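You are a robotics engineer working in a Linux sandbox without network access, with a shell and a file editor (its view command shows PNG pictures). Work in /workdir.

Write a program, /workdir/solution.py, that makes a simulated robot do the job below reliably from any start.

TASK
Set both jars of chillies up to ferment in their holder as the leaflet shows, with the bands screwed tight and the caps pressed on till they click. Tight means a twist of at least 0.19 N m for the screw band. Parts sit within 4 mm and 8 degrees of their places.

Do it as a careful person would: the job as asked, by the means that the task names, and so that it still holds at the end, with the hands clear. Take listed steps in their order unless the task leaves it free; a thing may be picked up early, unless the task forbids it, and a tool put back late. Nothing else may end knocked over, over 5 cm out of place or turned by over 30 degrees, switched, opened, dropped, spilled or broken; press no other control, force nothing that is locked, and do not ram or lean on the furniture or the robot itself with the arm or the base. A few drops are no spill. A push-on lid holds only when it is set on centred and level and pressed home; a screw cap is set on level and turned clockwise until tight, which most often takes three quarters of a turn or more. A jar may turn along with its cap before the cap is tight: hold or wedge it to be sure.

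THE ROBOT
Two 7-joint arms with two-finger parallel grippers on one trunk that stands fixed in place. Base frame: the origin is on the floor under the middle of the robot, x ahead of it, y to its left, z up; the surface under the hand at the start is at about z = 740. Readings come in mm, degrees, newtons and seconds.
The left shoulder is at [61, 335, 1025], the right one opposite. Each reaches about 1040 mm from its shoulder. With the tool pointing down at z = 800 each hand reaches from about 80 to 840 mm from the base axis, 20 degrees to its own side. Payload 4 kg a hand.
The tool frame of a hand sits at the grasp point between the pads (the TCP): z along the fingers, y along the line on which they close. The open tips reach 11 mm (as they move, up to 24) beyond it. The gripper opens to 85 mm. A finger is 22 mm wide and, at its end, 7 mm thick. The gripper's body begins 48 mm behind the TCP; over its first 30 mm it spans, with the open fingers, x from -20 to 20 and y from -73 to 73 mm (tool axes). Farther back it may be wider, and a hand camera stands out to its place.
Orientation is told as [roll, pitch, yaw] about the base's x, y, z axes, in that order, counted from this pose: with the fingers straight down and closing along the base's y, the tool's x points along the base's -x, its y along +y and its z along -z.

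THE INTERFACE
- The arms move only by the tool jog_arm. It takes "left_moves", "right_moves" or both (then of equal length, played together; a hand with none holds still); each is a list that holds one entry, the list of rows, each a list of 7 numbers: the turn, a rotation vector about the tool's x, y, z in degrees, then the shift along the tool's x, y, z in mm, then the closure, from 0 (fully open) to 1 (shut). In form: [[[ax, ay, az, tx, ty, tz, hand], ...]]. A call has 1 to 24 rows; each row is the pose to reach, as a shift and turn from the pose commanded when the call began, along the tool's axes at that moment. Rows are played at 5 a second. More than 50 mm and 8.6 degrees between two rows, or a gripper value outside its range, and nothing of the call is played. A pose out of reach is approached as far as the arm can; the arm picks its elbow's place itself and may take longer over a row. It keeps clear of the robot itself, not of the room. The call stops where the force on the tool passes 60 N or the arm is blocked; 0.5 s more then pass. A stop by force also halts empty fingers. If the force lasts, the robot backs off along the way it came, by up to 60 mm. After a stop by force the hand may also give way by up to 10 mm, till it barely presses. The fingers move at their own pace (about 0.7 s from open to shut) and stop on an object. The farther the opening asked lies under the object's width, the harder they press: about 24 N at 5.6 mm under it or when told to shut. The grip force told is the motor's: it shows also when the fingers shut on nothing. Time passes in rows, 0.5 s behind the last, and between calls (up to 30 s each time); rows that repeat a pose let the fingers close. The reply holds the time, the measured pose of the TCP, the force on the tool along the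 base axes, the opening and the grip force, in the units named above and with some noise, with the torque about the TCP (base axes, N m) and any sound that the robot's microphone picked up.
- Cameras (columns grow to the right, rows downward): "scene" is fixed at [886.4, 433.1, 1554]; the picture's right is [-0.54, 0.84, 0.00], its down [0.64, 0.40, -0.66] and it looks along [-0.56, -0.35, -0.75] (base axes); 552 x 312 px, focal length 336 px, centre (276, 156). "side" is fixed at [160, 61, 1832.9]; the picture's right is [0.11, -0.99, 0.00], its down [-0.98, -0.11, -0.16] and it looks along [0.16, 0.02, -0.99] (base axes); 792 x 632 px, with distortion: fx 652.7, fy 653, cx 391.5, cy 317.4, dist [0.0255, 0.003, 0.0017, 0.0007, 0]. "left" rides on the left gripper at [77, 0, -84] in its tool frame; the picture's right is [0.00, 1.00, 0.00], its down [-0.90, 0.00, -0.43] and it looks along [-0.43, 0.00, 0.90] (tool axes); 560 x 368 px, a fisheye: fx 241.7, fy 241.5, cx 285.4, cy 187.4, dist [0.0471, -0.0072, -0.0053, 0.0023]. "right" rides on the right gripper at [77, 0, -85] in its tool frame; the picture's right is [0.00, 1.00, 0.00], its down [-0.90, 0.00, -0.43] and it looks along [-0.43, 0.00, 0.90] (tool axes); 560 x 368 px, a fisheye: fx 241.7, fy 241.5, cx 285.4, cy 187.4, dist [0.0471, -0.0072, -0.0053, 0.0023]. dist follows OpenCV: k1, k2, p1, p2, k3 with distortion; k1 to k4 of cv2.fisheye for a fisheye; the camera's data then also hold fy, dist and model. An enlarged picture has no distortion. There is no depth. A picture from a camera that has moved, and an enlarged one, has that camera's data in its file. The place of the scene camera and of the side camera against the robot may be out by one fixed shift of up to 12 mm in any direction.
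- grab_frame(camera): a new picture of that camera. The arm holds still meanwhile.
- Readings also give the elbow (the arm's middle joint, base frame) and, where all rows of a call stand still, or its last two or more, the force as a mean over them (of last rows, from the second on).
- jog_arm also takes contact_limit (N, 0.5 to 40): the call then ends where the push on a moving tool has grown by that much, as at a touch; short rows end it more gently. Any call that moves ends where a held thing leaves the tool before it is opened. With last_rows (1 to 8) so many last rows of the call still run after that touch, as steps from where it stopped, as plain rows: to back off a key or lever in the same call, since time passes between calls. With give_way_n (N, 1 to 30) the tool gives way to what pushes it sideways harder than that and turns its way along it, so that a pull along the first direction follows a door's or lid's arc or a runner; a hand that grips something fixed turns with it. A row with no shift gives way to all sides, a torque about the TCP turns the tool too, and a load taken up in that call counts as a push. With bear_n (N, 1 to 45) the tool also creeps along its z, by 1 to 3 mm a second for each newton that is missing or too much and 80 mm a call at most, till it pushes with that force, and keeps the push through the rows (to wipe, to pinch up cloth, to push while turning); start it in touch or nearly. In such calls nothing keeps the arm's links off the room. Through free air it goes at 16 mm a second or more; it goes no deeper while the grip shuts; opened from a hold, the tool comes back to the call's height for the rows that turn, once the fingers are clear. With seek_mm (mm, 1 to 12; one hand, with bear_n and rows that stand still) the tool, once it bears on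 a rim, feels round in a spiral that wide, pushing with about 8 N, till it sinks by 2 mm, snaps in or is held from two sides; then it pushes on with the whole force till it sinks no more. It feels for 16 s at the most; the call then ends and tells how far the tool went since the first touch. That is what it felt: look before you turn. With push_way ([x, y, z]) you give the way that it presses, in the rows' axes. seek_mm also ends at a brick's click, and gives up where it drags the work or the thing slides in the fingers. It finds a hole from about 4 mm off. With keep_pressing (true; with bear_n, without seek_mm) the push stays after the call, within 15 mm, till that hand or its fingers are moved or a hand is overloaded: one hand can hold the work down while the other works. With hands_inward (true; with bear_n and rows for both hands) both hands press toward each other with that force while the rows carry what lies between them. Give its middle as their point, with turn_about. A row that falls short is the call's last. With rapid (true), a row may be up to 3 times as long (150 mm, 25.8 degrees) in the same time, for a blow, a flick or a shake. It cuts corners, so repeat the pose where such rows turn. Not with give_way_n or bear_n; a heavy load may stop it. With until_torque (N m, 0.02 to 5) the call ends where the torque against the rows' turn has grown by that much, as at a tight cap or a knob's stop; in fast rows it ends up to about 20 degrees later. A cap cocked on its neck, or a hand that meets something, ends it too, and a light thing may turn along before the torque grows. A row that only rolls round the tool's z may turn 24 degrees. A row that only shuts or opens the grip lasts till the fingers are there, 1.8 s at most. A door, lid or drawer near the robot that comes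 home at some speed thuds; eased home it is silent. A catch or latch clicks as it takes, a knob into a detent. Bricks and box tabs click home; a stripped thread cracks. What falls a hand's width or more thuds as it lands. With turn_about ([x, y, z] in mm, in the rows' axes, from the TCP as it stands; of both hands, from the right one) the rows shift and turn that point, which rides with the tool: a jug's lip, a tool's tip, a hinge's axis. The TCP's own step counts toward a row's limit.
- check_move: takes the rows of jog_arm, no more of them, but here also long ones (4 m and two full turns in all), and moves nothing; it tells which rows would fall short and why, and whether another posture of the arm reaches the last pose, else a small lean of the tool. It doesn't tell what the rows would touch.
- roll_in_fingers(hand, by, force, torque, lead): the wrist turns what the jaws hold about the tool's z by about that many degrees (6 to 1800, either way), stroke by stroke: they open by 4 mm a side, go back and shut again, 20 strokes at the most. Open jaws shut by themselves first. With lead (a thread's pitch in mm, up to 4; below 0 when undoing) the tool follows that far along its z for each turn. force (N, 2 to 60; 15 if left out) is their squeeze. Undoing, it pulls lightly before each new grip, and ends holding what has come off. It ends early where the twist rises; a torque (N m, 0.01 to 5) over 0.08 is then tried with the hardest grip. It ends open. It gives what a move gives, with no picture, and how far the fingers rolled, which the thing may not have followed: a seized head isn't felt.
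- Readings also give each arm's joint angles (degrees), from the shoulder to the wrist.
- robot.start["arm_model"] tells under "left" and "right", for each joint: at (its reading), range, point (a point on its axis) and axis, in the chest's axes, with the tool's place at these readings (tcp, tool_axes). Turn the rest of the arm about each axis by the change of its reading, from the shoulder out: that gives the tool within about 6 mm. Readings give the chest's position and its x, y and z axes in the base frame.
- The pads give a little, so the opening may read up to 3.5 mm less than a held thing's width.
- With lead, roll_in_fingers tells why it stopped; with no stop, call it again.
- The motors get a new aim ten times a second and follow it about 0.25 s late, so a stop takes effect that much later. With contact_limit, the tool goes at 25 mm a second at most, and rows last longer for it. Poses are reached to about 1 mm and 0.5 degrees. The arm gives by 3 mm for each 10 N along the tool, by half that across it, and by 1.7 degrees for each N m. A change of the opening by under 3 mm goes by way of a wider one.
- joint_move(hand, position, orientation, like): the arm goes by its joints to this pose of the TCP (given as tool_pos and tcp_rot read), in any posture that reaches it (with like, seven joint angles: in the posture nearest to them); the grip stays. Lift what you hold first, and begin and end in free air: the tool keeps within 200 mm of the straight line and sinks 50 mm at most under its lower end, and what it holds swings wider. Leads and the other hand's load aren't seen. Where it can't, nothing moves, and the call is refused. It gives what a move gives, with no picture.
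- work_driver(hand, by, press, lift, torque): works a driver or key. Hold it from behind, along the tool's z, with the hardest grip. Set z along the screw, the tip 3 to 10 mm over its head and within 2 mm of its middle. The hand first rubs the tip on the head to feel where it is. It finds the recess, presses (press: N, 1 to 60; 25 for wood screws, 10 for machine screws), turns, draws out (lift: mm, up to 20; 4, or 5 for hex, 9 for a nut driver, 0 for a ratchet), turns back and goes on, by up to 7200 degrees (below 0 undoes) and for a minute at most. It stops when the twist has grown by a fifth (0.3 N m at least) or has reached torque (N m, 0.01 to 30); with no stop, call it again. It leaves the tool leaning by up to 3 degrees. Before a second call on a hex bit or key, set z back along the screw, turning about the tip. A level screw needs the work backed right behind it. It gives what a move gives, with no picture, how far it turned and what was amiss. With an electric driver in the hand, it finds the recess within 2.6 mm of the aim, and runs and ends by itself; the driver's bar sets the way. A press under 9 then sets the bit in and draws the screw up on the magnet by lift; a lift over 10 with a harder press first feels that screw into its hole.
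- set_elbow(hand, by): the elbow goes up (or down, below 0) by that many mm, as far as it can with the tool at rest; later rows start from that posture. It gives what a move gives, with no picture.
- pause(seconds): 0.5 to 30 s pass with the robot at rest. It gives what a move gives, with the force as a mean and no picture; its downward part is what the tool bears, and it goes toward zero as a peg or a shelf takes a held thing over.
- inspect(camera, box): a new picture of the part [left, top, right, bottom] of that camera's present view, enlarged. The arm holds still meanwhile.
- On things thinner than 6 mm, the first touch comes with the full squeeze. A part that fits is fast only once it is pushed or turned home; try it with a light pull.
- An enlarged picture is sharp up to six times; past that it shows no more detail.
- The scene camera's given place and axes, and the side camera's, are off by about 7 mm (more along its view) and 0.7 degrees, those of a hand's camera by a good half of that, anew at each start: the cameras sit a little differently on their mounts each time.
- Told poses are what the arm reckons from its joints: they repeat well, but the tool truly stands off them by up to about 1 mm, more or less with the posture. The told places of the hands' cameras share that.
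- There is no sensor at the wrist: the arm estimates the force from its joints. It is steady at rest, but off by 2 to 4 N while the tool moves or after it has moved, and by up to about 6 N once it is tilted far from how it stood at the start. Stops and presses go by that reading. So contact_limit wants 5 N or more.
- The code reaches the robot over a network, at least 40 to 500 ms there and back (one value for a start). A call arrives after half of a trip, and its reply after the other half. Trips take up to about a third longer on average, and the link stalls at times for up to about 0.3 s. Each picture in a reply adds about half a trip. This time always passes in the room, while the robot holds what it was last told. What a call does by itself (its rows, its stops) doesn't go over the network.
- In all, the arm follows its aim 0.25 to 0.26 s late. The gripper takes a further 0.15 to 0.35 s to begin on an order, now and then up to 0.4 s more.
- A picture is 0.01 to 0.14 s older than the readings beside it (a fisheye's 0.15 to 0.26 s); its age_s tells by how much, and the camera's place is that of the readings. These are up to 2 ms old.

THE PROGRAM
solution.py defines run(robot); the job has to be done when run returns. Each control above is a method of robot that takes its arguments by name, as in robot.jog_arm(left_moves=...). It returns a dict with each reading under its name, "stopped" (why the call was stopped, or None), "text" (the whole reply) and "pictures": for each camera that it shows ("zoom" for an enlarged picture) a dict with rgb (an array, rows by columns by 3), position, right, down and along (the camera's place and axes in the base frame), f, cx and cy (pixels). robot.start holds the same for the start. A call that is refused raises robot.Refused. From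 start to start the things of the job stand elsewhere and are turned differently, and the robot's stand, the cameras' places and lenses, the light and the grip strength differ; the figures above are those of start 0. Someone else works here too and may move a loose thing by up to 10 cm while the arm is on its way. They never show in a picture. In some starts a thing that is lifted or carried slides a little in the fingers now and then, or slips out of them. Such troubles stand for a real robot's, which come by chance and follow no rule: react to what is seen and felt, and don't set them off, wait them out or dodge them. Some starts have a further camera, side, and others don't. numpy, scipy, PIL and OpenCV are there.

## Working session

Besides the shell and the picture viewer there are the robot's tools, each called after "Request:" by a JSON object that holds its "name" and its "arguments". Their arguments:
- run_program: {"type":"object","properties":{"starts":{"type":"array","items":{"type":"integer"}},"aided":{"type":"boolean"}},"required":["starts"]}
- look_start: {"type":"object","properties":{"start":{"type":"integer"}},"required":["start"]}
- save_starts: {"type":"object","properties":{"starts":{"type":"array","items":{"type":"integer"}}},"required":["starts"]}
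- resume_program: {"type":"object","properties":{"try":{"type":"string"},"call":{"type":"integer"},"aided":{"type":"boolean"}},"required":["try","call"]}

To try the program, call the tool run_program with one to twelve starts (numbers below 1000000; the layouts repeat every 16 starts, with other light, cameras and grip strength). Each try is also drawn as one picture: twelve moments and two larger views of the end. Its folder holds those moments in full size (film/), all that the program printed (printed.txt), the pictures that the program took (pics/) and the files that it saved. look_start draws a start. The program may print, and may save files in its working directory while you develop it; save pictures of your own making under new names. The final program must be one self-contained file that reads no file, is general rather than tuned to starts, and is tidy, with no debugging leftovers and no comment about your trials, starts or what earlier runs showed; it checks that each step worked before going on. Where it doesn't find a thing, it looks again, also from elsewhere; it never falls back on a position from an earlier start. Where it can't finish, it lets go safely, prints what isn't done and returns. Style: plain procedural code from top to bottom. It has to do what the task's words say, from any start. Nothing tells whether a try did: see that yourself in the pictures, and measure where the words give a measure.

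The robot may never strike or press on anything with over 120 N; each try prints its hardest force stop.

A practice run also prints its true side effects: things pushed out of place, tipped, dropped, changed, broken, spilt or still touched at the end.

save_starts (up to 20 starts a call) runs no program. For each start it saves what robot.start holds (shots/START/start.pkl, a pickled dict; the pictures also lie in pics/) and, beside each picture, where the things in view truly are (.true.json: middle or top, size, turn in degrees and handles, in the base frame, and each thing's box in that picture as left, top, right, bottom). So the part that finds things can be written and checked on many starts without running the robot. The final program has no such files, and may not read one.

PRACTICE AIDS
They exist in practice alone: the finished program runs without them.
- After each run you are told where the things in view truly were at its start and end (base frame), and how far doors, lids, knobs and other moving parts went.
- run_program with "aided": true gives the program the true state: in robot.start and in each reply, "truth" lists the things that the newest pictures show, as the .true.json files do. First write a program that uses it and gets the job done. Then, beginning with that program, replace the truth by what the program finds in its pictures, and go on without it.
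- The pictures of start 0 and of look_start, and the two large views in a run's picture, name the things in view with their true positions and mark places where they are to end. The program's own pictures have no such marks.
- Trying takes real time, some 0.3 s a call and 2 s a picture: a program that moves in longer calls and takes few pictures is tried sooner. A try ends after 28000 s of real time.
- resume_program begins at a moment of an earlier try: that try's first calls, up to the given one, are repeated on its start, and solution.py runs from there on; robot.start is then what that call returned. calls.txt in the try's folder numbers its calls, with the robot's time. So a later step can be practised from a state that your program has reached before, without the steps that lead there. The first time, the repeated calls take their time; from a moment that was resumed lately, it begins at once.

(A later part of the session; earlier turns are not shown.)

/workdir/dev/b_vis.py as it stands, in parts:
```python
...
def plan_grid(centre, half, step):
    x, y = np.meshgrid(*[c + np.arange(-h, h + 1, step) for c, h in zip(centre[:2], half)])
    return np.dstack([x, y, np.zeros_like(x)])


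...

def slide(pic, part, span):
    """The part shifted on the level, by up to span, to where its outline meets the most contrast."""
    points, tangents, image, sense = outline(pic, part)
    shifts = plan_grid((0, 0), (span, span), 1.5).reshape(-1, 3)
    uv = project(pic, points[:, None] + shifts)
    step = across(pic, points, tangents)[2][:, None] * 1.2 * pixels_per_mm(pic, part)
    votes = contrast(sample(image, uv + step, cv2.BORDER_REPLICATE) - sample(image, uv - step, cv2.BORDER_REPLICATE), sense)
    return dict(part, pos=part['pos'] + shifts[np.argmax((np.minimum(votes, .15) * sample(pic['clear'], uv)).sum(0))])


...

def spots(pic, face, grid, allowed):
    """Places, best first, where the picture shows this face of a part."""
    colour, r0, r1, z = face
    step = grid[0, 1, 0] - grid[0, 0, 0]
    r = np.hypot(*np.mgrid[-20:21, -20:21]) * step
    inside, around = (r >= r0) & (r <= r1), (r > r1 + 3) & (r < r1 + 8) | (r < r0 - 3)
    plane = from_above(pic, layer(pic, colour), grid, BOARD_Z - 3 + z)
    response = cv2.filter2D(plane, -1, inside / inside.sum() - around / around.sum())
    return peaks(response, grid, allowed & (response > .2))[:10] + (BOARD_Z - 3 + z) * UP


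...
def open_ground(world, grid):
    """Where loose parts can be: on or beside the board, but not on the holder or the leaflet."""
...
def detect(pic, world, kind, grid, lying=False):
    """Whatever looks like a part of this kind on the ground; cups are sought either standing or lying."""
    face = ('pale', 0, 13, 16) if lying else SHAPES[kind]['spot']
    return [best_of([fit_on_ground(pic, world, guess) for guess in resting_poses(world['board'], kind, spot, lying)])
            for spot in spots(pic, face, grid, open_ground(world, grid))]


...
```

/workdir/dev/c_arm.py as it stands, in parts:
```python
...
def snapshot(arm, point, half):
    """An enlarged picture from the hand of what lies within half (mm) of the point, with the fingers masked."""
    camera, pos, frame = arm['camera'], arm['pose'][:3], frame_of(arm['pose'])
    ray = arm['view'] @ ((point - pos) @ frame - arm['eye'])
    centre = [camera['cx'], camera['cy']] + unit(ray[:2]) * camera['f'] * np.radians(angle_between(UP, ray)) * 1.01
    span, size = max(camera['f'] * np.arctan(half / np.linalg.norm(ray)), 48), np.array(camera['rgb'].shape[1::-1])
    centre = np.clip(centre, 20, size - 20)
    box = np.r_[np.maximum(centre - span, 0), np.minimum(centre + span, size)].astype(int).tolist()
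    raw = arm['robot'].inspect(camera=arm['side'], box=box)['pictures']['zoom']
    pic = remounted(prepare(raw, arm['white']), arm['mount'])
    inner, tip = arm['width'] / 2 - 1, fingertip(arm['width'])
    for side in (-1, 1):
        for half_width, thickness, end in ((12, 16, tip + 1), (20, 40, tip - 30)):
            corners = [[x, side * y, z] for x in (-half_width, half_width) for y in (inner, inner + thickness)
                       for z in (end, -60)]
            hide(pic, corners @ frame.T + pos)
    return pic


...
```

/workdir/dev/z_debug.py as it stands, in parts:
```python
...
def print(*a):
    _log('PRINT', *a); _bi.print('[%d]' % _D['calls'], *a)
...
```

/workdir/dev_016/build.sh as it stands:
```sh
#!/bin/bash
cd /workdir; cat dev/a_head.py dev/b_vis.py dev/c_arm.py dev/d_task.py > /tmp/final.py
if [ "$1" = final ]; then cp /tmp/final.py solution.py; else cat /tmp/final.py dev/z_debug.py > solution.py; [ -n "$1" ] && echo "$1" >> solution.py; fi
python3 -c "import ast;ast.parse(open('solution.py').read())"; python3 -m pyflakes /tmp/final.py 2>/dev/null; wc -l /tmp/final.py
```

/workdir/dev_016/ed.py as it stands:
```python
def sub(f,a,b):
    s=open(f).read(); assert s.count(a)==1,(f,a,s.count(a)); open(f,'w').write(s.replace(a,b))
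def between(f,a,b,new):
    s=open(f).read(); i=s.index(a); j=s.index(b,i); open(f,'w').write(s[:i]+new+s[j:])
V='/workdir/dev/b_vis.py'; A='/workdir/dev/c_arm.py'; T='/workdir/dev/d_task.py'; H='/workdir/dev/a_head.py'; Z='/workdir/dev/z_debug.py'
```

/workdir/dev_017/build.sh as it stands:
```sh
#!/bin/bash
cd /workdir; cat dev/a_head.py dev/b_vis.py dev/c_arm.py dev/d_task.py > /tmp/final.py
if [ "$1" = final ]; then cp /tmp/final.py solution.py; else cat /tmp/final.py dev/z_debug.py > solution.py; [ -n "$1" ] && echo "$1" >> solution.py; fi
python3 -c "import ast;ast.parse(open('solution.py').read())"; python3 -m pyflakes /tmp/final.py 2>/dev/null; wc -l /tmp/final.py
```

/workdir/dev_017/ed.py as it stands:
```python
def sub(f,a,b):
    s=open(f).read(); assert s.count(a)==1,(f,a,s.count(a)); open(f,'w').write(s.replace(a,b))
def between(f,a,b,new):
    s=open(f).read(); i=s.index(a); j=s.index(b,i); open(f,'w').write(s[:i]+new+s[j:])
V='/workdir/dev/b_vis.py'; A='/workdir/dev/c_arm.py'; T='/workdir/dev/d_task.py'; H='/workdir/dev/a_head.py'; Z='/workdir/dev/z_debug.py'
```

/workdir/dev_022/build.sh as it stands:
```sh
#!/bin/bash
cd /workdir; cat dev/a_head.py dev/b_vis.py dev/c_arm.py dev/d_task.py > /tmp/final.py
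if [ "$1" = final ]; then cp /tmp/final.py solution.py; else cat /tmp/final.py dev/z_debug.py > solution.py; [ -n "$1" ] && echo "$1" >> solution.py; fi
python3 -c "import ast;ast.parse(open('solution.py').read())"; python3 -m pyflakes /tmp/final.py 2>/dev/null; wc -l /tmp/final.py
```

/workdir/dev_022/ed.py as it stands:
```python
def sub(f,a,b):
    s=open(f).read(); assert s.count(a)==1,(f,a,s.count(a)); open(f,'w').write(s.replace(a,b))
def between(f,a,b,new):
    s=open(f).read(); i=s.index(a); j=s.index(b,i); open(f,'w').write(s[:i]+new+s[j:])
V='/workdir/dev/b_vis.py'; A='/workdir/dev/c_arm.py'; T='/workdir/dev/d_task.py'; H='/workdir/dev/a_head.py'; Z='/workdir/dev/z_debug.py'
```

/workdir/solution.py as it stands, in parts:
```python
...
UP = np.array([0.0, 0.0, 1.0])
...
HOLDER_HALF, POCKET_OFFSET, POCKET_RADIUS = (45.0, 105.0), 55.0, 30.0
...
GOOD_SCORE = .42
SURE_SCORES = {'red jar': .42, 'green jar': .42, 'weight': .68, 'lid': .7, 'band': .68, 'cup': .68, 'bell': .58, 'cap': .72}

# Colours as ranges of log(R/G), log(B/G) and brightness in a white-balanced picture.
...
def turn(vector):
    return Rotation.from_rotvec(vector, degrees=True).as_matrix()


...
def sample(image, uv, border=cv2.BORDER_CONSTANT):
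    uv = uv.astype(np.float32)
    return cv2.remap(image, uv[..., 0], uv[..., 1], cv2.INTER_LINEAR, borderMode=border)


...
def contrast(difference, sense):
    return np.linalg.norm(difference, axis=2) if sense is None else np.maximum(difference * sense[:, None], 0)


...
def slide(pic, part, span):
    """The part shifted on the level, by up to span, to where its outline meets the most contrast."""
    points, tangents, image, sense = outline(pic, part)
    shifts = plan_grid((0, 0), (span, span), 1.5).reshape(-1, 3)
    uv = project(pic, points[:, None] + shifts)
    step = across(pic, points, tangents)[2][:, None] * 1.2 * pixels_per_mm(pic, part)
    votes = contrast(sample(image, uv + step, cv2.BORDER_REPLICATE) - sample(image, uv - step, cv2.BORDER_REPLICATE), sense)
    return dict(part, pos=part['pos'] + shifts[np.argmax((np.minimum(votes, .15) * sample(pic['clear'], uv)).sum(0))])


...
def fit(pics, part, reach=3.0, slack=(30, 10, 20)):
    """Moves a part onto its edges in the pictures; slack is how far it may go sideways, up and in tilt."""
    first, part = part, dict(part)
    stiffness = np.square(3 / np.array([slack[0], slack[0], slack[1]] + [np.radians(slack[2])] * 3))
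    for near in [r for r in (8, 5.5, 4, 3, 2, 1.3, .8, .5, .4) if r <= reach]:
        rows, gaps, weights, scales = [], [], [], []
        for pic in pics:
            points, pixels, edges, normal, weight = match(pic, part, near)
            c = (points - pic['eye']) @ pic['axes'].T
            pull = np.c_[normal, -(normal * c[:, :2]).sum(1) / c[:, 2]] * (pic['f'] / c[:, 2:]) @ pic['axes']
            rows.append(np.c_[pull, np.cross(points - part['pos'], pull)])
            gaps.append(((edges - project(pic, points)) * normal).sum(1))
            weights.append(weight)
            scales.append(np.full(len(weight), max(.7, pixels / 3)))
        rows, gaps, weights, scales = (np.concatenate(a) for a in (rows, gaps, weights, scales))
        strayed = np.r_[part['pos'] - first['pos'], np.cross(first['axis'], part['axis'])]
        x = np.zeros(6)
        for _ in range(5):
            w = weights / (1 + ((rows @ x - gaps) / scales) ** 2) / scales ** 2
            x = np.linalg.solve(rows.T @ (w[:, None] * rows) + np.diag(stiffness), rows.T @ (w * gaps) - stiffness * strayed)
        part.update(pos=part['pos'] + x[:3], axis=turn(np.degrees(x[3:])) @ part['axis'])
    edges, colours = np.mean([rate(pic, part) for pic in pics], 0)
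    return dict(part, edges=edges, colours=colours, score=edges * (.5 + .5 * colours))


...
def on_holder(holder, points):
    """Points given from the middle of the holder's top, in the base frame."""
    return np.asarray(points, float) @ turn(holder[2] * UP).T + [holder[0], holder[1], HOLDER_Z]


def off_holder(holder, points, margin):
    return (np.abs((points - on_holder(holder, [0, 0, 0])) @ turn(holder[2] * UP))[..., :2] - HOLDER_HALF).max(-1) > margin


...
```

```bash
cd /workdir && cat > /tmp/e.py <<'EOF'
exec(open('/workdir/dev/ed.py').read())
sub(H,"""SURE_SCORES = {'red jar': .42, 'green jar': .42, 'weight': .68, 'lid': .7, 'band': .68, 'cup': .68, 'bell': .58, 'cap': .72}""",
"""SURE_SCORES = {'red jar': .42, 'green jar': .42, 'weight': .68, 'lid': .7,
               'band': .68, 'cup': .68, 'bell': .58, 'cap': .72}""")
sub(V,"""    votes = contrast(sample(image, uv + step, cv2.BORDER_REPLICATE) - sample(image, uv - step, cv2.BORDER_REPLICATE), sense)
""","""    ahead, behind = (sample(image, uv + side * step, cv2.BORDER_REPLICATE) for side in (1, -1))
    votes = contrast(ahead - behind, sense)
""")
sub(V,"""            x = np.linalg.solve(rows.T @ (w[:, None] * rows) + np.diag(stiffness), rows.T @ (w * gaps) - stiffness * strayed)
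""","""            weighted = rows.T * w
            x = np.linalg.solve(weighted @ rows + np.diag(stiffness), weighted @ gaps - stiffness * strayed)
""")
sub(V,"""    return (np.abs((points - on_holder(holder, [0, 0, 0])) @ turn(holder[2] * UP))[..., :2] - HOLDER_HALF).max(-1) > margin
""","""    local = (points - on_holder(holder, [0, 0, 0])) @ turn(holder[2] * UP)
    return (np.abs(local[..., :2]) - HOLDER_HALF).max(-1) > margin
""")
EOF
python3 /tmp/e.py && dev/build.sh final && awk 'length>120' solution.py; python3 - <<'EOF'
import ast,re
s=open('/workdir/solution.py').read()
t=ast.parse(s)
names=[]
for n in t.body:
    if isinstance(n,(ast.FunctionDef,ast.ClassDef)): names.append(n.name)
    elif isinstance(n,ast.Assign):
        for tg in n.targets:
            names+= [x.id for x in ast.walk(tg) if isinstance(x,ast.Name)]
loads={}
for n in ast.walk(t):
    if isinstance(n,ast.Name) and isinstance(n.ctx,ast.Load): loads[n.id]=loads.get(n.id,0)+1
print('unused',[n for n in names if n not in loads])
import builtins
# undefined names
glob=set(names)|{'cv2','np','least_squares','cKDTree','Rotation'}|set(dir(builtins))
for f in t.body:
    if isinstance(f,ast.FunctionDef):
        loc={a.arg for n in ast.walk(f) if isinstance(n,ast.arguments) for a in n.args+n.kwonlyargs+([n.vararg] if n.vararg else [])+([n.kwarg] if n.kwarg else [])}
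        st={n.id for n in ast.walk(f) if isinstance(n,ast.Name) and isinstance(n.ctx,ast.Store)}
        st|={n.name for n in ast.walk(f) if isinstance(n,(ast.FunctionDef,ast.ExceptHandler)) and n.name}
        ld={n.id for n in ast.walk(f) if isinstance(n,ast.Name) and isinstance(n.ctx,ast.Load)}
        u=ld-loc-st-glob
        if u: print('undefined',f.name,u)
        un=(loc|st)-ld-{'_',f.name}
        if un: print('unused local',f.name,un)
        sh=(loc|st)&set(names)-{f.name}
        if sh: print('shadow',f.name,sh)
EOF
cp -r dev dev_025
```

```text
1564 /tmp/final.py
unused ['run']
shadow slide {'span'}
shadow snapshot {'span'}
shadow free_spots {'spots'}
shadow spot_by_pocket {'spots'}
shadow set_down {'spots'}
```

```bash
cd /workdir && cat > /tmp/e.py <<'EOF'
exec(open('/workdir/dev/ed.py').read())
sub(V,'def slide(pic, part, span):\n    """The part shifted on the level, by up to span,','def slide(pic, part, reach):\n    """The part shifted on the level, by up to reach,')
sub(V,'plan_grid((0, 0), (span, span), 1.5)','plan_grid((0, 0), (reach, reach), 1.5)')
sub(A,"""    span, size = max(camera['f'] * np.arctan(half / np.linalg.norm(ray)), 48), np.array(camera['rgb'].shape[1::-1])
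""","""    extent, size = max(camera['f'] * np.arctan(half / np.linalg.norm(ray)), 48), np.array(camera['rgb'].shape[1::-1])
""")
sub(A,"np.maximum(centre - span, 0), np.minimum(centre + span, size)","np.maximum(centre - extent, 0), np.minimum(centre + extent, size)")
sub(V,"def spots(pic, face, grid, allowed):","def face_spots(pic, face, grid, allowed):")
sub(V,"for spot in spots(pic, face, grid, open_ground(world, grid))]","for spot in face_spots(pic, face, grid, open_ground(world, grid))]")
EOF
python3 /tmp/e.py && dev/build.sh final && awk 'length>120' solution.py; grep -n "spots(" dev/*.py | grep -v "^dev/d_task\|^dev/b_vis"; grep -n "span" dev/b_vis.py dev/c_arm.py; python3 -c "import solution"; rm -rf dev_025; cp -r dev dev_025
```

```text
1564 /tmp/final.py
dev/t_j.py:7:    ims.append(draw(p,part,g,rad=22)); print(rate(p,part), spots(p,k,plan_grid(np.array(l['X']),(60,60),1.5)), t['centre'])
dev/c_arm.py:39:def span(arm, points):
```

Request:
{"name": "run_program", "arguments": {"starts": [149,150,151,152,153,154,155,156,157,158,159,160]}}

```text
start 149: the program ran to its end; ended at 650 s after 424 calls; force stops 0; side effects: none; picture: runs/025_start149/film.png
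truly, at the start (base frame, mm): red chilli jar middle [642.0, 344.0, 800.0], turned -26.0 degrees; pickling weight middle [675.0, 457.0, 763.0], turned 107.0 degrees; grommet lid middle [361.0, 144.0, 762.0], turned -95.0 degrees; airlock cup middle [475.0, 265.0, 783.0], turned -99.0 degrees; airlock bell middle [669.0, 164.0, 768.0], turned 19.0 degrees; green chilli jar middle [634.0, -40.0, 800.0], turned 144.0 degrees; pickling weight middle [630.0, -159.0, 763.0], turned 165.0 degrees; grommet lid middle [537.0, 6.0, 762.0], turned 17.0 degrees; airlock cup middle [349.0, 287.0, 773.0], turned -154.0 degrees; airlock bell middle [345.0, 213.0, 758.0], turned 62.0 degrees; screw band middle [405.0, 398.0, 758.0], turned 124.0 degrees; airlock cap middle [489.0, 363.0, 756.0], turned 28.0 degrees; screw band middle [420.0, -73.0, 758.0], turned 164.0 degrees; airlock cap middle [421.0, -192.0, 756.0], turned -127.0 degrees; jar holder middle [570.0, 160.0, 765.0], turned -90.0 degrees; blue prep board middle [520.0, 160.0, 753.0], turned -90.0 degrees
truly, at the end (base frame, mm): red chilli jar middle [569.0, 215.0, 812.0], turned -35.0 degrees; pickling weight middle [569.0, 214.0, 845.0], turned 94.0 degrees; grommet lid middle [569.0, 214.0, 868.0], turned -107.0 degrees; airlock cup middle [569.0, 105.0, 898.0], turned -100.0 degrees; airlock bell middle [569.0, 104.0, 910.0], turned 77.0 degrees; green chilli jar middle [570.0, 104.0, 812.0], turned 48.0 degrees; pickling weight middle [571.0, 106.0, 845.0], turned -128.0 degrees; grommet lid middle [569.0, 105.0, 868.0], turned -21.0 degrees; airlock cup middle [569.0, 214.0, 898.0], turned -154.0 degrees; airlock bell middle [570.0, 214.0, 910.0], turned 64.0 degrees; screw band middle [569.0, 215.0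, 860.0], turned -101.0 degrees; airlock cap middle [569.0, 214.0, 928.0], turned 44.0 degrees; screw band middle [570.0, 104.0, 860.0], turned -55.0 degrees; airlock cap middle [569.0, 105.0, 928.0], turned -128.0 degrees; red drumette middle [670.0, -412.0, 758.0], turned 176.0 degrees; yellow drumette middle [670.0, -349.0, 759.0], turned -2.0 degrees
red jar: the red jar is not where it was
Both jars are set up.

start 150: the program ran to its end; ended at 804 s after 438 calls; force stops 0; side effects: none; picture: runs/025_start150/film.png
truly, at the start (base frame, mm): red chilli jar middle [521.0, 257.0, 800.0], turned -14.0 degrees; pickling weight middle [411.0, 221.0, 763.0], turned -140.0 degrees; grommet lid middle [281.0, 305.0, 762.0], turned 13.0 degrees; airlock cup middle [516.0, -116.0, 783.0], turned 40.0 degrees; airlock bell middle [577.0, 93.0, 768.0], turned 97.0 degrees; green chilli jar middle [366.0, 26.0, 800.0], turned -168.0 degrees; pickling weight middle [253.0, -48.0, 761.0], turned 8.0 degrees; grommet lid middle [361.0, 110.0, 762.0], turned -44.0 degrees; airlock cup middle [391.0, -40.0, 783.0], turned 80.0 degrees; airlock bell middle [574.0, -242.0, 768.0], turned -89.0 degrees; screw band middle [432.0, 379.0, 758.0], turned -84.0 degrees; airlock cap middle [511.0, 435.0, 756.0], turned 86.0 degrees; screw band middle [448.0, -270.0, 758.0], turned -55.0 degrees; airlock cap middle [332.0, -76.0, 756.0], turned 24.0 degrees; jar holder middle [470.0, 60.0, 765.0], turned -90.0 degrees; blue prep board middle [420.0, 60.0, 753.0], turned -90.0 degrees
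truly, at the end (base frame, mm): red chilli jar middle [470.0, 115.0, 812.0], turned -24.0 degrees; pickling weight middle [469.0, 116.0, 845.0], turned -152.0 degrees; grommet lid middle [470.0, 116.0, 868.0], turned -16.0 degrees; airlock cup middle [469.0, 5.0, 898.0], turned -5.0 degrees; airlock bell middle [470.0, 117.0, 910.0], turned -125.0 degrees; green chilli jar middle [470.0, 5.0, 812.0], turned 94.0 degrees; pickling weight middle [470.0, 6.0, 845.0], turned 0.0 degrees; grommet lid middle [469.0, 5.0, 868.0], turned -97.0 degrees; airlock cup middle [470.0, 116.0, 898.0], turned 95.0 degrees; airlock bell middle [470.0, 6.0, 910.0], turned -88.0 degrees; screw band middle [470.0, 115.0, 860.0], turned 39.0 degrees; airlock cap middle [470.0, 116.0, 928.0], turned 86.0 degrees; screw band middle [470.0, 5.0, 860.0], turned 174.0 degrees; airlock cap middle [469.0, 5.0, 928.0], turned 24.0 degrees; yellow drumette middle [570.0, -449.0, 759.0], turned -2.0 degrees; red drumette middle [570.0, -512.0, 758.0], turned 176.0 degrees
Both jars are set up.

start 151: the program ran to its end; ended at 749 s after 434 calls; force stops 0; side effects: none; picture: runs/025_start151/film.png
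truly, at the start (base frame, mm): red chilli jar middle [287.0, 260.0, 795.0], turned 72.0 degrees; pickling weight middle [386.0, 132.0, 763.0], turned 163.0 degrees; grommet lid middle [523.0, 336.0, 762.0], turned 1.0 degrees; airlock cup middle [616.0, 45.0, 783.0], turned -19.0 degrees; airlock bell middle [328.0, -148.0, 768.0], turned -28.0 degrees; green chilli jar middle [546.0, -395.0, 800.0], turned -146.0 degrees; pickling weight middle [429.0, -74.0, 763.0], turned -9.0 degrees; grommet lid middle [574.0, -282.0, 762.0], turned 162.0 degrees; airlock cup middle [313.0, 69.0, 783.0], turned -57.0 degrees; airlock bell middle [312.0, -272.0, 768.0], turned 12.0 degrees; screw band middle [560.0, 243.0, 758.0], turned 116.0 degrees; airlock cap middle [419.0, 287.0, 756.0], turned -154.0 degrees; screw band middle [391.0, -260.0, 758.0], turned -78.0 degrees; airlock cap middle [318.0, -335.0, 756.0], turned -70.0 degrees; brown drumette middle [620.0, -488.0, 758.0], turned -176.0 degrees; yellow drumette middle [620.0, -549.0, 759.0], turned -2.0 degrees
truly, at the end (base frame, mm): red chilli jar middle [520.0, 15.0, 812.0], turned 167.0 degrees; pickling weight middle [520.0, 15.0, 845.0], turned 70.0 degrees; grommet lid middle [520.0, 15.0, 868.0], turned -4.0 degrees; airlock cup middle [519.0, -96.0, 898.0], turned 86.0 degrees; airlock bell middle [520.0, 14.0, 910.0], turned -30.0 degrees; green chilli jar middle [520.0, -96.0, 812.0], turned 123.0 degrees; pickling weight middle [521.0, -95.0, 845.0], turned 52.0 degrees; grommet lid middle [519.0, -95.0, 868.0], turned 155.0 degrees; airlock cup middle [520.0, 15.0, 898.0], turned -57.0 degrees; airlock bell middle [520.0, -95.0, 910.0], turned 163.0 degrees; screw band middle [520.0, 15.0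, 860.0], turned -102.0 degrees; airlock cap middle [520.0, 15.0, 928.0], turned -154.0 degrees; screw band middle [520.0, -96.0, 860.0], turned 69.0 degrees; airlock cap middle [519.0, -96.0, 928.0], turned 140.0 degrees; yellow drumette middle [620.0, -549.0, 759.0], turned -2.0 degrees; brown drumette middle [620.0, -488.0, 758.0], turned -176.0 degrees
Both jars are set up.

start 152: the program ran to its end; ended at 736 s after 458 calls; force stops 0; side effects: none; picture: runs/025_start152/film.png
truly, at the start (base frame, mm): red chilli jar middle [405.0, 380.0, 800.0], turned -125.0 degrees; pickling weight middle [303.0, 355.0, 763.0], turned 158.0 degrees; grommet lid middle [413.0, 262.0, 762.0], turned 146.0 degrees; airlock cup middle [317.0, -235.0, 783.0], turned -154.0 degrees; airlock bell middle [346.0, 184.0, 768.0], turned -143.0 degrees; green chilli jar middle [328.0, -328.0, 800.0], turned -108.0 degrees; pickling weight middle [563.0, -337.0, 763.0], turned 79.0 degrees; grommet lid middle [466.0, -160.0, 762.0], turned 100.0 degrees; airlock cup middle [268.0, 265.0, 783.0], turned 164.0 degrees; airlock bell middle [564.0, 81.0, 768.0], turned -65.0 degrees; screw band middle [552.0, 209.0, 758.0], turned -11.0 degrees; airlock cap middle [375.0, 59.0, 756.0], turned 148.0 degrees; screw band middle [389.0, -186.0, 758.0], turned 170.0 degrees; airlock cap middle [256.0, -119.0, 755.0], turned 62.0 degrees; brown drumette middle [570.0, -438.0, 758.0], turned -176.0 degrees; jar holder middle [470.0, 10.0, 765.0], turned -90.0 degrees
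truly, at the end (base frame, mm): red chilli jar middle [469.0, 66.0, 812.0], turned 124.0 degrees; pickling weight middle [468.0, 66.0, 845.0], turned 149.0 degrees; grommet lid middle [469.0, 66.0, 868.0], turned 129.0 degrees; airlock cup middle [471.0, -45.0, 898.0], turned 161.0 degrees; airlock bell middle [470.0, 66.0, 910.0], turned -149.0 degrees; green chilli jar middle [470.0, -45.0, 812.0], turned -23.0 degrees; pickling weight middle [470.0, -44.0, 845.0], turned 73.0 degrees; grommet lid middle [470.0, -45.0, 868.0], turned 95.0 degrees; airlock cup middle [469.0, 66.0, 898.0], turned 179.0 degrees; airlock bell middle [471.0, -45.0, 910.0], turned 59.0 degrees; screw band middle [469.0, 66.0, 860.0], turned -107.0 degrees; airlock cap middle [469.0, 66.0, 928.0], turned -167.0 degrees; screw band middle [470.0, -45.0, 860.0], turned -52.0 degrees; airlock cap middle [471.0, -45.0, 928.0], turned -175.0 degrees; yellow drumette middle [570.0, -499.0, 759.0], turned -2.0 degrees; brown drumette middle [570.0, -438.0, 758.0], turned -176.0 degrees
green jar: the band has been moved
green jar: the band is not where it was
Both jars are set up.

start 153: the program ran to its end; ended at 828 s after 444 calls; force stops 0; side effects: none; picture: runs/025_start153/film.png
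truly, at the start (base frame, mm): red chilli jar middle [367.0, 346.0, 800.0], turned 167.0 degrees; pickling weight middle [574.0, 382.0, 763.0], turned 82.0 degrees; grommet lid middle [288.0, 190.0, 754.0], turned 174.0 degrees; airlock cup middle [420.0, -203.0, 783.0], turned -31.0 degrees; airlock bell middle [292.0, -30.0, 758.0], turned -30.0 degrees; green chilli jar middle [558.0, -100.0, 800.0], turned -25.0 degrees; pickling weight middle [332.0, -183.0, 763.0], turned -58.0 degrees; grommet lid middle [424.0, 69.0, 762.0], turned 178.0 degrees; airlock cup middle [320.0, 261.0, 783.0], turned 19.0 degrees; airlock bell middle [281.0, 132.0, 758.0], turned -88.0 degrees; screw band middle [501.0, 388.0, 758.0], turned 94.0 degrees; airlock cap middle [462.0, 265.0, 756.0], turned -115.0 degrees; screw band middle [570.0, -230.0, 758.0], turned -53.0 degrees; airlock cap middle [347.0, -67.0, 756.0], turned 41.0 degrees; jar holder middle [520.0, 60.0, 765.0], turned -90.0 degrees; blue prep board middle [470.0, 60.0, 753.0], turned -90.0 degrees
truly, at the end (base frame, mm): red chilli jar middle [520.0, 116.0, 812.0], turned -112.0 degrees; pickling weight middle [520.0, 115.0, 845.0], turned 71.0 degrees; grommet lid middle [520.0, 116.0, 868.0], turned -179.0 degrees; airlock cup middle [519.0, 5.0, 898.0], turned -76.0 degrees; airlock bell middle [519.0, 5.0, 910.0], turned -33.0 degrees; green chilli jar middle [519.0, 5.0, 812.0], turned -130.0 degrees; pickling weight middle [520.0, 5.0, 845.0], turned -72.0 degrees; grommet lid middle [519.0, 5.0, 868.0], turned 71.0 degrees; airlock cup middle [521.0, 116.0, 898.0], turned 64.0 degrees; airlock bell middle [522.0, 115.0, 910.0], turned -85.0 degrees; screw band middle [520.0, 116.0, 860.0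], turned -128.0 degrees; airlock cap middle [521.0, 116.0, 928.0], turned -115.0 degrees; screw band middle [519.0, 5.0, 860.0], turned 80.0 degrees; airlock cap middle [519.0, 5.0, 928.0], turned 42.0 degrees; yellow drumette middle [620.0, -449.0, 759.0], turned -2.0 degrees; red drumette middle [620.0, -512.0, 758.0], turned 176.0 degrees
Both jars are set up.

start 154: the program ran to its end; ended at 920 s after 489 calls; force stops 0; side effects: none; picture: runs/025_start154/film.png
truly, at the start (base frame, mm): red chilli jar middle [580.0, 232.0, 800.0], turned -23.0 degrees; pickling weight middle [663.0, 298.0, 753.0], turned 152.0 degrees; grommet lid middle [419.0, 376.0, 762.0], turned 166.0 degrees; airlock cup middle [303.0, -220.0, 773.0], turned 73.0 degrees; airlock bell middle [490.0, 415.0, 750.0], turned -178.0 degrees; green chilli jar middle [474.0, -368.0, 800.0], turned -18.0 degrees; pickling weight middle [610.0, 62.0, 763.0], turned -42.0 degrees; grommet lid middle [412.0, 26.0, 762.0], turned -95.0 degrees; airlock cup middle [281.0, -143.0, 773.0], turned -180.0 degrees; airlock bell middle [438.0, -211.0, 768.0], turned -171.0 degrees; screw band middle [474.0, 238.0, 758.0], turned -132.0 degrees; airlock cap middle [333.0, 345.0, 756.0], turned 103.0 degrees; screw band middle [381.0, -306.0, 758.0], turned -140.0 degrees; airlock cap middle [299.0, -85.0, 753.0], turned 115.0 degrees; jar holder middle [520.0, 10.0, 765.0], turned -90.0 degrees; blue prep board middle [470.0, 10.0, 753.0], turned -90.0 degrees
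truly, at the end (base frame, mm): red chilli jar middle [520.0, 65.0, 812.0], turned 55.0 degrees; pickling weight middle [519.0, 65.0, 845.0], turned 139.0 degrees; grommet lid middle [519.0, 65.0, 868.0], turned 154.0 degrees; airlock cup middle [519.0, -44.0, 898.0], turned 28.0 degrees; airlock bell middle [519.0, 66.0, 910.0], turned -72.0 degrees; green chilli jar middle [519.0, -45.0, 812.0], turned -115.0 degrees; pickling weight middle [519.0, -45.0, 845.0], turned -48.0 degrees; grommet lid middle [519.0, -45.0, 868.0], turned 107.0 degrees; airlock cup middle [519.0, 65.0, 898.0], turned -165.0 degrees; airlock bell middle [520.0, -44.0, 910.0], turned -168.0 degrees; screw band middle [520.0, 65.0, 860.0], turned -28.0 degrees; airlock cap middle [519.0, 65.0, 928.0], turned 102.0 degrees; screw band middle [519.0, -45.0, 860.0], turned -1.0 degrees; airlock cap middle [519.0, -44.0, 928.0], turned -72.0 degrees; yellow drumette middle [620.0, -499.0, 759.0], turned -2.0 degrees; brown drumette middle [620.0, -438.0, 758.0], turned -176.0 degrees
red jar: the fingers did not close on the band
red jar: the band is not where it was
Both jars are set up.

start 155: the program ran to its end; ended at 926 s after 480 calls; force stops 0; side effects: none; picture: runs/025_start155/film.png
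truly, at the start (base frame, mm): red chilli jar middle [641.0, 248.0, 800.0], turned -136.0 degrees; pickling weight middle [714.0, 334.0, 753.0], turned -62.0 degrees; grommet lid middle [398.0, 368.0, 762.0], turned -63.0 degrees; airlock cup middle [380.0, 113.0, 783.0], turned 47.0 degrees; airlock bell middle [598.0, 424.0, 768.0], turned 156.0 degrees; green chilli jar middle [594.0, -100.0, 800.0], turned 61.0 degrees; pickling weight middle [595.0, -182.0, 763.0], turned -15.0 degrees; grommet lid middle [466.0, 145.0, 762.0], turned -166.0 degrees; airlock cup middle [393.0, 222.0, 783.0], turned -123.0 degrees; airlock bell middle [337.0, -26.0, 750.0], turned 92.0 degrees; screw band middle [540.0, 270.0, 758.0], turned -170.0 degrees; airlock cap middle [528.0, 398.0, 756.0], turned -128.0 degrees; screw band middle [505.0, -280.0, 758.0], turned -69.0 degrees; airlock cap middle [512.0, -205.0, 756.0], turned 7.0 degrees; jar holder middle [570.0, 60.0, 765.0], turned -90.0 degrees; blue prep board middle [520.0, 60.0, 753.0], turned -90.0 degrees
truly, at the end (base frame, mm): red chilli jar middle [569.0, 116.0, 812.0], turned -61.0 degrees; pickling weight middle [570.0, 114.0, 845.0], turned -153.0 degrees; grommet lid middle [569.0, 115.0, 868.0], turned -81.0 degrees; airlock cup middle [569.0, 4.0, 898.0], turned 136.0 degrees; airlock bell middle [570.0, 115.0, 910.0], turned 156.0 degrees; green chilli jar middle [570.0, 5.0, 812.0], turned -46.0 degrees; pickling weight middle [570.0, 4.0, 845.0], turned -31.0 degrees; grommet lid middle [570.0, 4.0, 868.0], turned 147.0 degrees; airlock cup middle [569.0, 115.0, 898.0], turned -108.0 degrees; airlock bell middle [569.0, 5.0, 910.0], turned -84.0 degrees; screw band middle [569.0, 116.0,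 860.0], turned -36.0 degrees; airlock cap middle [569.0, 115.0, 928.0], turned -129.0 degrees; screw band middle [570.0, 5.0, 860.0], turned 90.0 degrees; airlock cap middle [569.0, 4.0, 928.0], turned 7.0 degrees; yellow drumette middle [670.0, -449.0, 759.0], turned -2.0 degrees; red drumette middle [670.0, -512.0, 758.0], turned 176.0 degrees
green jar: the cup is not where it was
Both jars are set up.

start 156: the program ran to its end; ended at 790 s after 448 calls; force stops 0; side effects: none; picture: runs/025_start156/film.png
truly, at the start (base frame, mm): red chilli jar middle [595.0, 183.0, 800.0], turned 75.0 degrees; pickling weight middle [571.0, 398.0, 761.0], turned -56.0 degrees; grommet lid middle [431.0, 257.0, 762.0], turned -68.0 degrees; airlock cup middle [372.0, 111.0, 783.0], turned 64.0 degrees; airlock bell middle [364.0, 329.0, 768.0], turned -70.0 degrees; green chilli jar middle [532.0, -163.0, 800.0], turned -136.0 degrees; pickling weight middle [662.0, -352.0, 763.0], turned 61.0 degrees; grommet lid middle [344.0, -134.0, 757.0], turned -135.0 degrees; airlock cup middle [486.0, 15.0, 766.0], turned -95.0 degrees; airlock bell middle [494.0, -341.0, 768.0], turned -169.0 degrees; screw band middle [511.0, 219.0, 758.0], turned 105.0 degrees; airlock cap middle [653.0, 372.0, 756.0], turned 152.0 degrees; screw band middle [563.0, -354.0, 758.0], turned 72.0 degrees; airlock cap middle [374.0, -246.0, 756.0], turned 150.0 degrees; blue prep board middle [520.0, 10.0, 753.0], turned -90.0 degrees; jar holder middle [570.0, 10.0, 765.0], turned -90.0 degrees
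truly, at the end (base frame, mm): red chilli jar middle [570.0, 65.0, 812.0], turned 152.0 degrees; pickling weight middle [568.0, 65.0, 845.0], turned -163.0 degrees; grommet lid middle [569.0, 65.0, 868.0], turned -52.0 degrees; airlock cup middle [569.0, 65.0, 898.0], turned 79.0 degrees; airlock bell middle [570.0, 65.0, 910.0], turned -71.0 degrees; green chilli jar middle [569.0, -45.0, 812.0], turned 127.0 degrees; pickling weight middle [570.0, -45.0, 845.0], turned 51.0 degrees; grommet lid middle [569.0, -44.0, 868.0], turned -143.0 degrees; airlock cup middle [569.0, -44.0, 898.0], turned -41.0 degrees; airlock bell middle [569.0, -45.0, 910.0], turned 84.0 degrees; screw band middle [570.0, 65.0, 860.0], turned -122.0 degrees; airlock cap middle [569.0, 65.0, 928.0], turned 152.0 degrees; screw band middle [569.0, -45.0, 860.0], turned -134.0 degrees; airlock cap middle [569.0, -44.0, 928.0], turned 150.0 degrees; yellow drumette middle [670.0, -499.0, 759.0], turned -2.0 degrees; brown drumette middle [670.0, -438.0, 758.0], turned -176.0 degrees
Both jars are set up.

start 157: the program ran to its end; ended at 742 s after 429 calls; force stops 0; side effects: none; picture: runs/025_start157/film.png
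truly, at the start (base frame, mm): red chilli jar middle [532.0, 532.0, 800.0], turned -148.0 degrees; pickling weight middle [615.0, 308.0, 763.0], turned -173.0 degrees; grommet lid middle [650.0, 433.0, 757.0], turned 61.0 degrees; airlock cup middle [400.0, 141.0, 783.0], turned 31.0 degrees; airlock bell middle [608.0, 181.0, 768.0], turned 173.0 degrees; green chilli jar middle [367.0, -175.0, 800.0], turned 74.0 degrees; pickling weight middle [663.0, -100.0, 753.0], turned 77.0 degrees; grommet lid middle [440.0, -10.0, 762.0], turned 95.0 degrees; airlock cup middle [360.0, -54.0, 783.0], turned 131.0 degrees; airlock bell middle [533.0, -193.0, 768.0], turned -118.0 degrees; screw band middle [398.0, 446.0, 758.0], turned 116.0 degrees; airlock cap middle [312.0, 302.0, 756.0], turned -78.0 degrees; screw band middle [296.0, 130.0, 755.0], turned -159.0 degrees; airlock cap middle [319.0, 48.0, 756.0], turned -153.0 degrees; jar holder middle [520.0, 160.0, 765.0], turned -90.0 degrees; blue prep board middle [470.0, 160.0, 753.0], turned -90.0 degrees
truly, at the end (base frame, mm): red chilli jar middle [520.0, 214.0, 812.0], turned -154.0 degrees; pickling weight middle [520.0, 214.0, 845.0], turned 30.0 degrees; grommet lid middle [519.0, 215.0, 868.0], turned -29.0 degrees; airlock cup middle [519.0, 214.0, 898.0], turned 16.0 degrees; airlock bell middle [520.0, 215.0, 910.0], turned -21.0 degrees; green chilli jar middle [520.0, 104.0, 812.0], turned 155.0 degrees; pickling weight middle [519.0, 105.0, 845.0], turned 43.0 degrees; grommet lid middle [519.0, 105.0, 868.0], turned 86.0 degrees; airlock cup middle [519.0, 104.0, 898.0], turned 146.0 degrees; airlock bell middle [520.0, 104.0, 910.0], turned 3.0 degrees; screw band middle [520.0, 214.0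, 860.0], turned -162.0 degrees; airlock cap middle [519.0, 214.0, 928.0], turned 168.0 degrees; screw band middle [520.0, 104.0, 860.0], turned -22.0 degrees; airlock cap middle [519.0, 104.0, 928.0], turned -154.0 degrees; red drumette middle [620.0, -412.0, 758.0], turned 176.0 degrees; yellow drumette middle [620.0, -349.0, 759.0], turned -2.0 degrees
Both jars are set up.

start 158: the program ran to its end; ended at 821 s after 433 calls; force stops 0; side effects: none; picture: runs/025_start158/film.png
truly, at the start (base frame, mm): red chilli jar middle [394.0, 282.0, 800.0], turned 159.0 degrees; pickling weight middle [476.0, 306.0, 763.0], turned -106.0 degrees; grommet lid middle [671.0, 470.0, 762.0], turned 174.0 degrees; airlock cup middle [337.0, 172.0, 773.0], turned -156.0 degrees; airlock bell middle [672.0, 83.0, 768.0], turned -10.0 degrees; green chilli jar middle [430.0, -23.0, 800.0], turned 0.0 degrees; pickling weight middle [576.0, -177.0, 763.0], turned -15.0 degrees; grommet lid middle [427.0, -228.0, 762.0], turned 62.0 degrees; airlock cup middle [615.0, 285.0, 783.0], turned -15.0 degrees; airlock bell middle [511.0, -101.0, 768.0], turned 131.0 degrees; screw band middle [579.0, 438.0, 758.0], turned 40.0 degrees; airlock cap middle [419.0, 459.0, 756.0], turned 31.0 degrees; screw band middle [642.0, -256.0, 758.0], turned 151.0 degrees; airlock cap middle [580.0, -61.0, 756.0], turned -34.0 degrees; jar holder middle [570.0, 110.0, 765.0], turned -90.0 degrees; blue prep board middle [520.0, 110.0, 753.0], turned -90.0 degrees
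truly, at the end (base frame, mm): red chilli jar middle [570.0, 165.0, 812.0], turned 154.0 degrees; pickling weight middle [570.0, 165.0, 845.0], turned -109.0 degrees; grommet lid middle [570.0, 165.0, 868.0], turned 168.0 degrees; airlock cup middle [569.0, 55.0, 898.0], turned -141.0 degrees; airlock bell middle [570.0, 166.0, 910.0], turned 30.0 degrees; green chilli jar middle [569.0, 55.0, 812.0], turned 85.0 degrees; pickling weight middle [571.0, 55.0, 845.0], turned -108.0 degrees; grommet lid middle [569.0, 55.0, 868.0], turned 59.0 degrees; airlock cup middle [570.0, 165.0, 898.0], turned -15.0 degrees; airlock bell middle [570.0, 56.0, 910.0], turned 128.0 degrees; screw band middle [570.0, 165.0, 860.0], turned -179.0 degrees; airlock cap middle [570.0, 165.0, 928.0], turned 31.0 degrees; screw band middle [569.0, 55.0, 860.0], turned -68.0 degrees; airlock cap middle [569.0, 55.0, 928.0], turned -34.0 degrees; yellow drumette middle [670.0, -399.0, 759.0], turned -2.0 degrees; red drumette middle [670.0, -462.0, 758.0], turned 176.0 degrees
Both jars are set up.

start 159: the program ran to its end; ended at 751 s after 436 calls; force stops 0; side effects: none; picture: runs/025_start159/film.png
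truly, at the start (base frame, mm): red chilli jar middle [429.0, 246.0, 800.0], turned 136.0 degrees; pickling weight middle [409.0, 414.0, 763.0], turned 77.0 degrees; grommet lid middle [467.0, 22.0, 762.0], turned -45.0 degrees; airlock cup middle [622.0, -36.0, 783.0], turned -147.0 degrees; airlock bell middle [670.0, 285.0, 768.0], turned -5.0 degrees; green chilli jar middle [541.0, -249.0, 800.0], turned 94.0 degrees; pickling weight middle [559.0, -135.0, 763.0], turned -157.0 degrees; grommet lid middle [351.0, 102.0, 759.0], turned 94.0 degrees; airlock cup middle [457.0, 105.0, 783.0], turned -132.0 degrees; airlock bell middle [328.0, -115.0, 758.0], turned 27.0 degrees; screw band middle [710.0, 418.0, 748.0], turned 7.0 degrees; airlock cap middle [518.0, 373.0, 756.0], turned -106.0 degrees; screw band middle [372.0, -200.0, 758.0], turned -14.0 degrees; airlock cap middle [362.0, -28.0, 756.0], turned 80.0 degrees; brown drumette middle [670.0, -338.0, 758.0], turned -176.0 degrees; jar holder middle [570.0, 110.0, 765.0], turned -90.0 degrees
truly, at the end (base frame, mm): red chilli jar middle [569.0, 165.0, 812.0], turned -143.0 degrees; pickling weight middle [570.0, 165.0, 845.0], turned 69.0 degrees; grommet lid middle [570.0, 55.0, 868.0], turned -22.0 degrees; airlock cup middle [571.0, 55.0, 898.0], turned -132.0 degrees; airlock bell middle [569.0, 165.0, 910.0], turned 148.0 degrees; green chilli jar middle [570.0, 55.0, 812.0], turned -2.0 degrees; pickling weight middle [570.0, 55.0, 845.0], turned -163.0 degrees; grommet lid middle [570.0, 165.0, 868.0], turned 86.0 degrees; airlock cup middle [569.0, 165.0, 898.0], turned -147.0 degrees; airlock bell middle [571.0, 55.0, 910.0], turned 30.0 degrees; screw band middle [569.0, 165.0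, 860.0], turned -5.0 degrees; airlock cap middle [569.0, 165.0, 928.0], turned -106.0 degrees; screw band middle [570.0, 55.0, 860.0], turned 142.0 degrees; airlock cap middle [571.0, 55.0, 928.0], turned 79.0 degrees; yellow drumette middle [670.0, -399.0, 759.0], turned -2.0 degrees; red drumette middle [670.0, -462.0, 758.0], turned 176.0 degrees
Both jars are set up.

start 160: the program ran to its end; ended at 799 s after 469 calls; force stops 0; side effects: none; picture: runs/025_start160/film.png
truly, at the start (base frame, mm): red chilli jar middle [574.0, 419.0, 800.0], turned -80.0 degrees; pickling weight middle [516.0, 245.0, 763.0], turned -114.0 degrees; grommet lid middle [392.0, 280.0, 762.0], turned 71.0 degrees; airlock cup middle [296.0, 355.0, 783.0], turned 150.0 degrees; airlock bell middle [302.0, -46.0, 768.0], turned 36.0 degrees; green chilli jar middle [547.0, -173.0, 800.0], turned -94.0 degrees; pickling weight middle [242.0, -85.0, 758.0], turned -125.0 degrees; grommet lid middle [302.0, -276.0, 762.0], turned -58.0 degrees; airlock cup middle [291.0, 38.0, 783.0], turned 103.0 degrees; airlock bell middle [238.0, -145.0, 750.0], turned 89.0 degrees; screw band middle [292.0, 249.0, 758.0], turned -12.0 degrees; airlock cap middle [275.0, 174.0, 756.0], turned 75.0 degrees; screw band middle [341.0, -168.0, 758.0], turned 38.0 degrees; airlock cap middle [564.0, -264.0, 756.0], turned -38.0 degrees; jar holder middle [470.0, 60.0, 765.0], turned -90.0 degrees; blue prep board middle [420.0, 60.0, 753.0], turned -90.0 degrees
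truly, at the end (base frame, mm): red chilli jar middle [470.0, 115.0, 812.0], turned -177.0 degrees; pickling weight middle [471.0, 116.0, 845.0], turned -125.0 degrees; grommet lid middle [470.0, 116.0, 868.0], turned 58.0 degrees; airlock cup middle [469.0, 116.0, 898.0], turned 165.0 degrees; airlock bell middle [469.0, 117.0, 910.0], turned 31.0 degrees; green chilli jar middle [469.0, 5.0, 812.0], turned 1.0 degrees; pickling weight middle [469.0, 6.0, 845.0], turned -136.0 degrees; grommet lid middle [469.0, 5.0, 868.0], turned -70.0 degrees; airlock cup middle [469.0, 5.0, 898.0], turned 58.0 degrees; airlock bell middle [468.0, 4.0, 910.0], turned 170.0 degrees; screw band middle [470.0, 115.0, 860.0], turned 82.0 degrees; airlock cap middle [469.0, 116.0, 928.0], turned -52.0 degrees; screw band middle [469.0, 5.0, 860.0], turned 174.0 degrees; airlock cap middle [469.0, 5.0, 928.0], turned -39.0 degrees; yellow drumette middle [570.0, -449.0, 759.0], turned -2.0 degrees; red drumette middle [570.0, -512.0, 758.0], turned 176.0 degrees
green jar: the green jar is not where it was
Both jars are set up.
```

```bash
cd /workdir; ls runs/025_start149 runs/025_start149/film; head -c 1500 runs/025_start149/calls.txt; cat dev/tight.py dev/endoff.py
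```

```text
runs/025_start149:
calls.txt
film
film.png
pics
printed.txt
solution.py

runs/025_start149/film:
00_0s.png
01_27s.png
02_63s.png
03_90s.png
04_122s.png
05_153s.png
06_218s.png
07_270s.png
08_341s.png
09_423s.png
10_582s.png
11_650s.png
1 3.4 s jog_arm
2 6.6 s jog_arm
3 6.7 s inspect
4 16.0 s jog_arm
5 16.2 s inspect
6 17.9 s jog_arm
7 18.0 s inspect
8 21.4 s jog_arm
9 21.5 s inspect
10 24.8 s jog_arm
11 25.0 s inspect
12 26.7 s jog_arm
13 26.8 s inspect
14 30.9 s jog_arm
15 31.1 s inspect
16 32.2 s jog_arm
17 37.6 s jog_arm
18 40.5 s jog_arm
19 40.6 s inspect
20 42.7 s jog_arm
21 42.9 s inspect
22 44.2 s jog_arm
23 49.9 s jog_arm
24 52.7 s jog_arm
25 52.8 s inspect
26 54.6 s jog_arm
27 54.7 s inspect
28 58.1 s jog_arm
29 58.2 s inspect
30 61.5 s jog_arm
31 61.7 s inspect
32 63.4 s jog_arm
33 63.5 s inspect
34 65.1 s jog_arm
35 70.5 s jog_arm
36 70.6 s inspect
37 72.8 s jog_arm
38 72.9 s inspect
39 75.5 s jog_arm
40 75.6 s inspect
41 80.1 s inspect
42 80.4 s inspect
43 80.9 s inspect
44 81.2 s inspect
45 81.7 s inspect
46 82.1 s inspect
47 82.7 s inspect
48 82.9 s inspect
49 83.6 s inspect
50 83.9 s inspect
51 85.1 s inspect
52 85.4 s inspect
53 85.8 s inspect
54 90.2 s inspect
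55 97.1 s jog_arm
56 97.2 s inspect
57 102.8 s inspect
58 103.1 s inspect
59 103.3 s inspect
60 105.5 s inspect
61 108.0 s inspect
62 110.1 s inspect
63 110.5 s inspect
64 113.3 s jog_arm
65 115.4 s jog_arm
66 115.5 s inspect
67 121.6 s inspect
68 121.9 s inspect
69 122.2 s inspect
70 122.6 s inspect
71 123.0 s inspect
72 124.5 s check_move
73 128.2 s jog_arm
74 128.3 s inspect
75 128.6 s inspect
76 129.5 s check_move
77 131.0 s jog_arm
78 131.1 s inspect
79 134.9 s jog_arm
80 137.0 s jog_arm
81 138.0 s jog_arm
82 142.2 s jog_arm
83 1import re,glob,os,sys
for d in sorted(glob.glob('/workdir/runs/%s_*'%sys.argv[1])):
    prev=None; seq=[]; lastcall=None; out=[]
    for l in open(d+'/log.txt'):
        m=re.match(r'\s*(\d+)\s+\S+\s+mv (\w) \[([^\]]*)\]',l)
        if m:
            if m[1]==lastcall: continue
            lastcall=m[1]
            yaw=float(m[3].split()[3])
            if 'until_torque' in l:
                seq.append('%s%s:%d%s'%(m[2],re.search(r"'bear_n': (\d+)",l)[1],prev-yaw,'*' if 'torque grew' in l else ('L' if 'left the' in l or "'rough'" in l else '')))
            prev=yaw
        if 'TIGHT' in l: out.append(' '.join(seq)+' '+l.split()[-1]); seq=[]
    print(os.path.basename(d)[4:],' | '.join(out))
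import sys
exec(open('/workdir/dev/rp.py').read())
for d in sorted(glob.glob('/workdir/runs/%s_*'%sys.argv[1])):
    S=snaps(d); H=None; rows={}
    for s in S:
        for t in s['truth']:
            if t['name']=='jar holder': H=t
        if H is None: continue
        h=[H['centre'][0],H['centre'][1],H['yaw']+90]
        for t in truths(s):
            for side in (-1,1):
                p=on_holder(h,[0,55*side,0]); o=np.array(t['centre'][:2])-p[:2]
                if np.hypot(*o)<12 and abs(t['centre'][2]-(762+SHAPES[t['kind']]['seat']+height(t['kind'])/2))<7: rows[(side,t['kind'].split()[-1])]=(o,t.get('tilt'))
    for side in (-1,1):
        print(os.path.basename(d)[4:],side,' '.join('%s %.1f/%s'%(k[:3],np.hypot(*rows[(side,k)][0]),rows[(side,k)][1]) for k in ['jar']+ON_EACH_JAR if (side,k) in rows))
```

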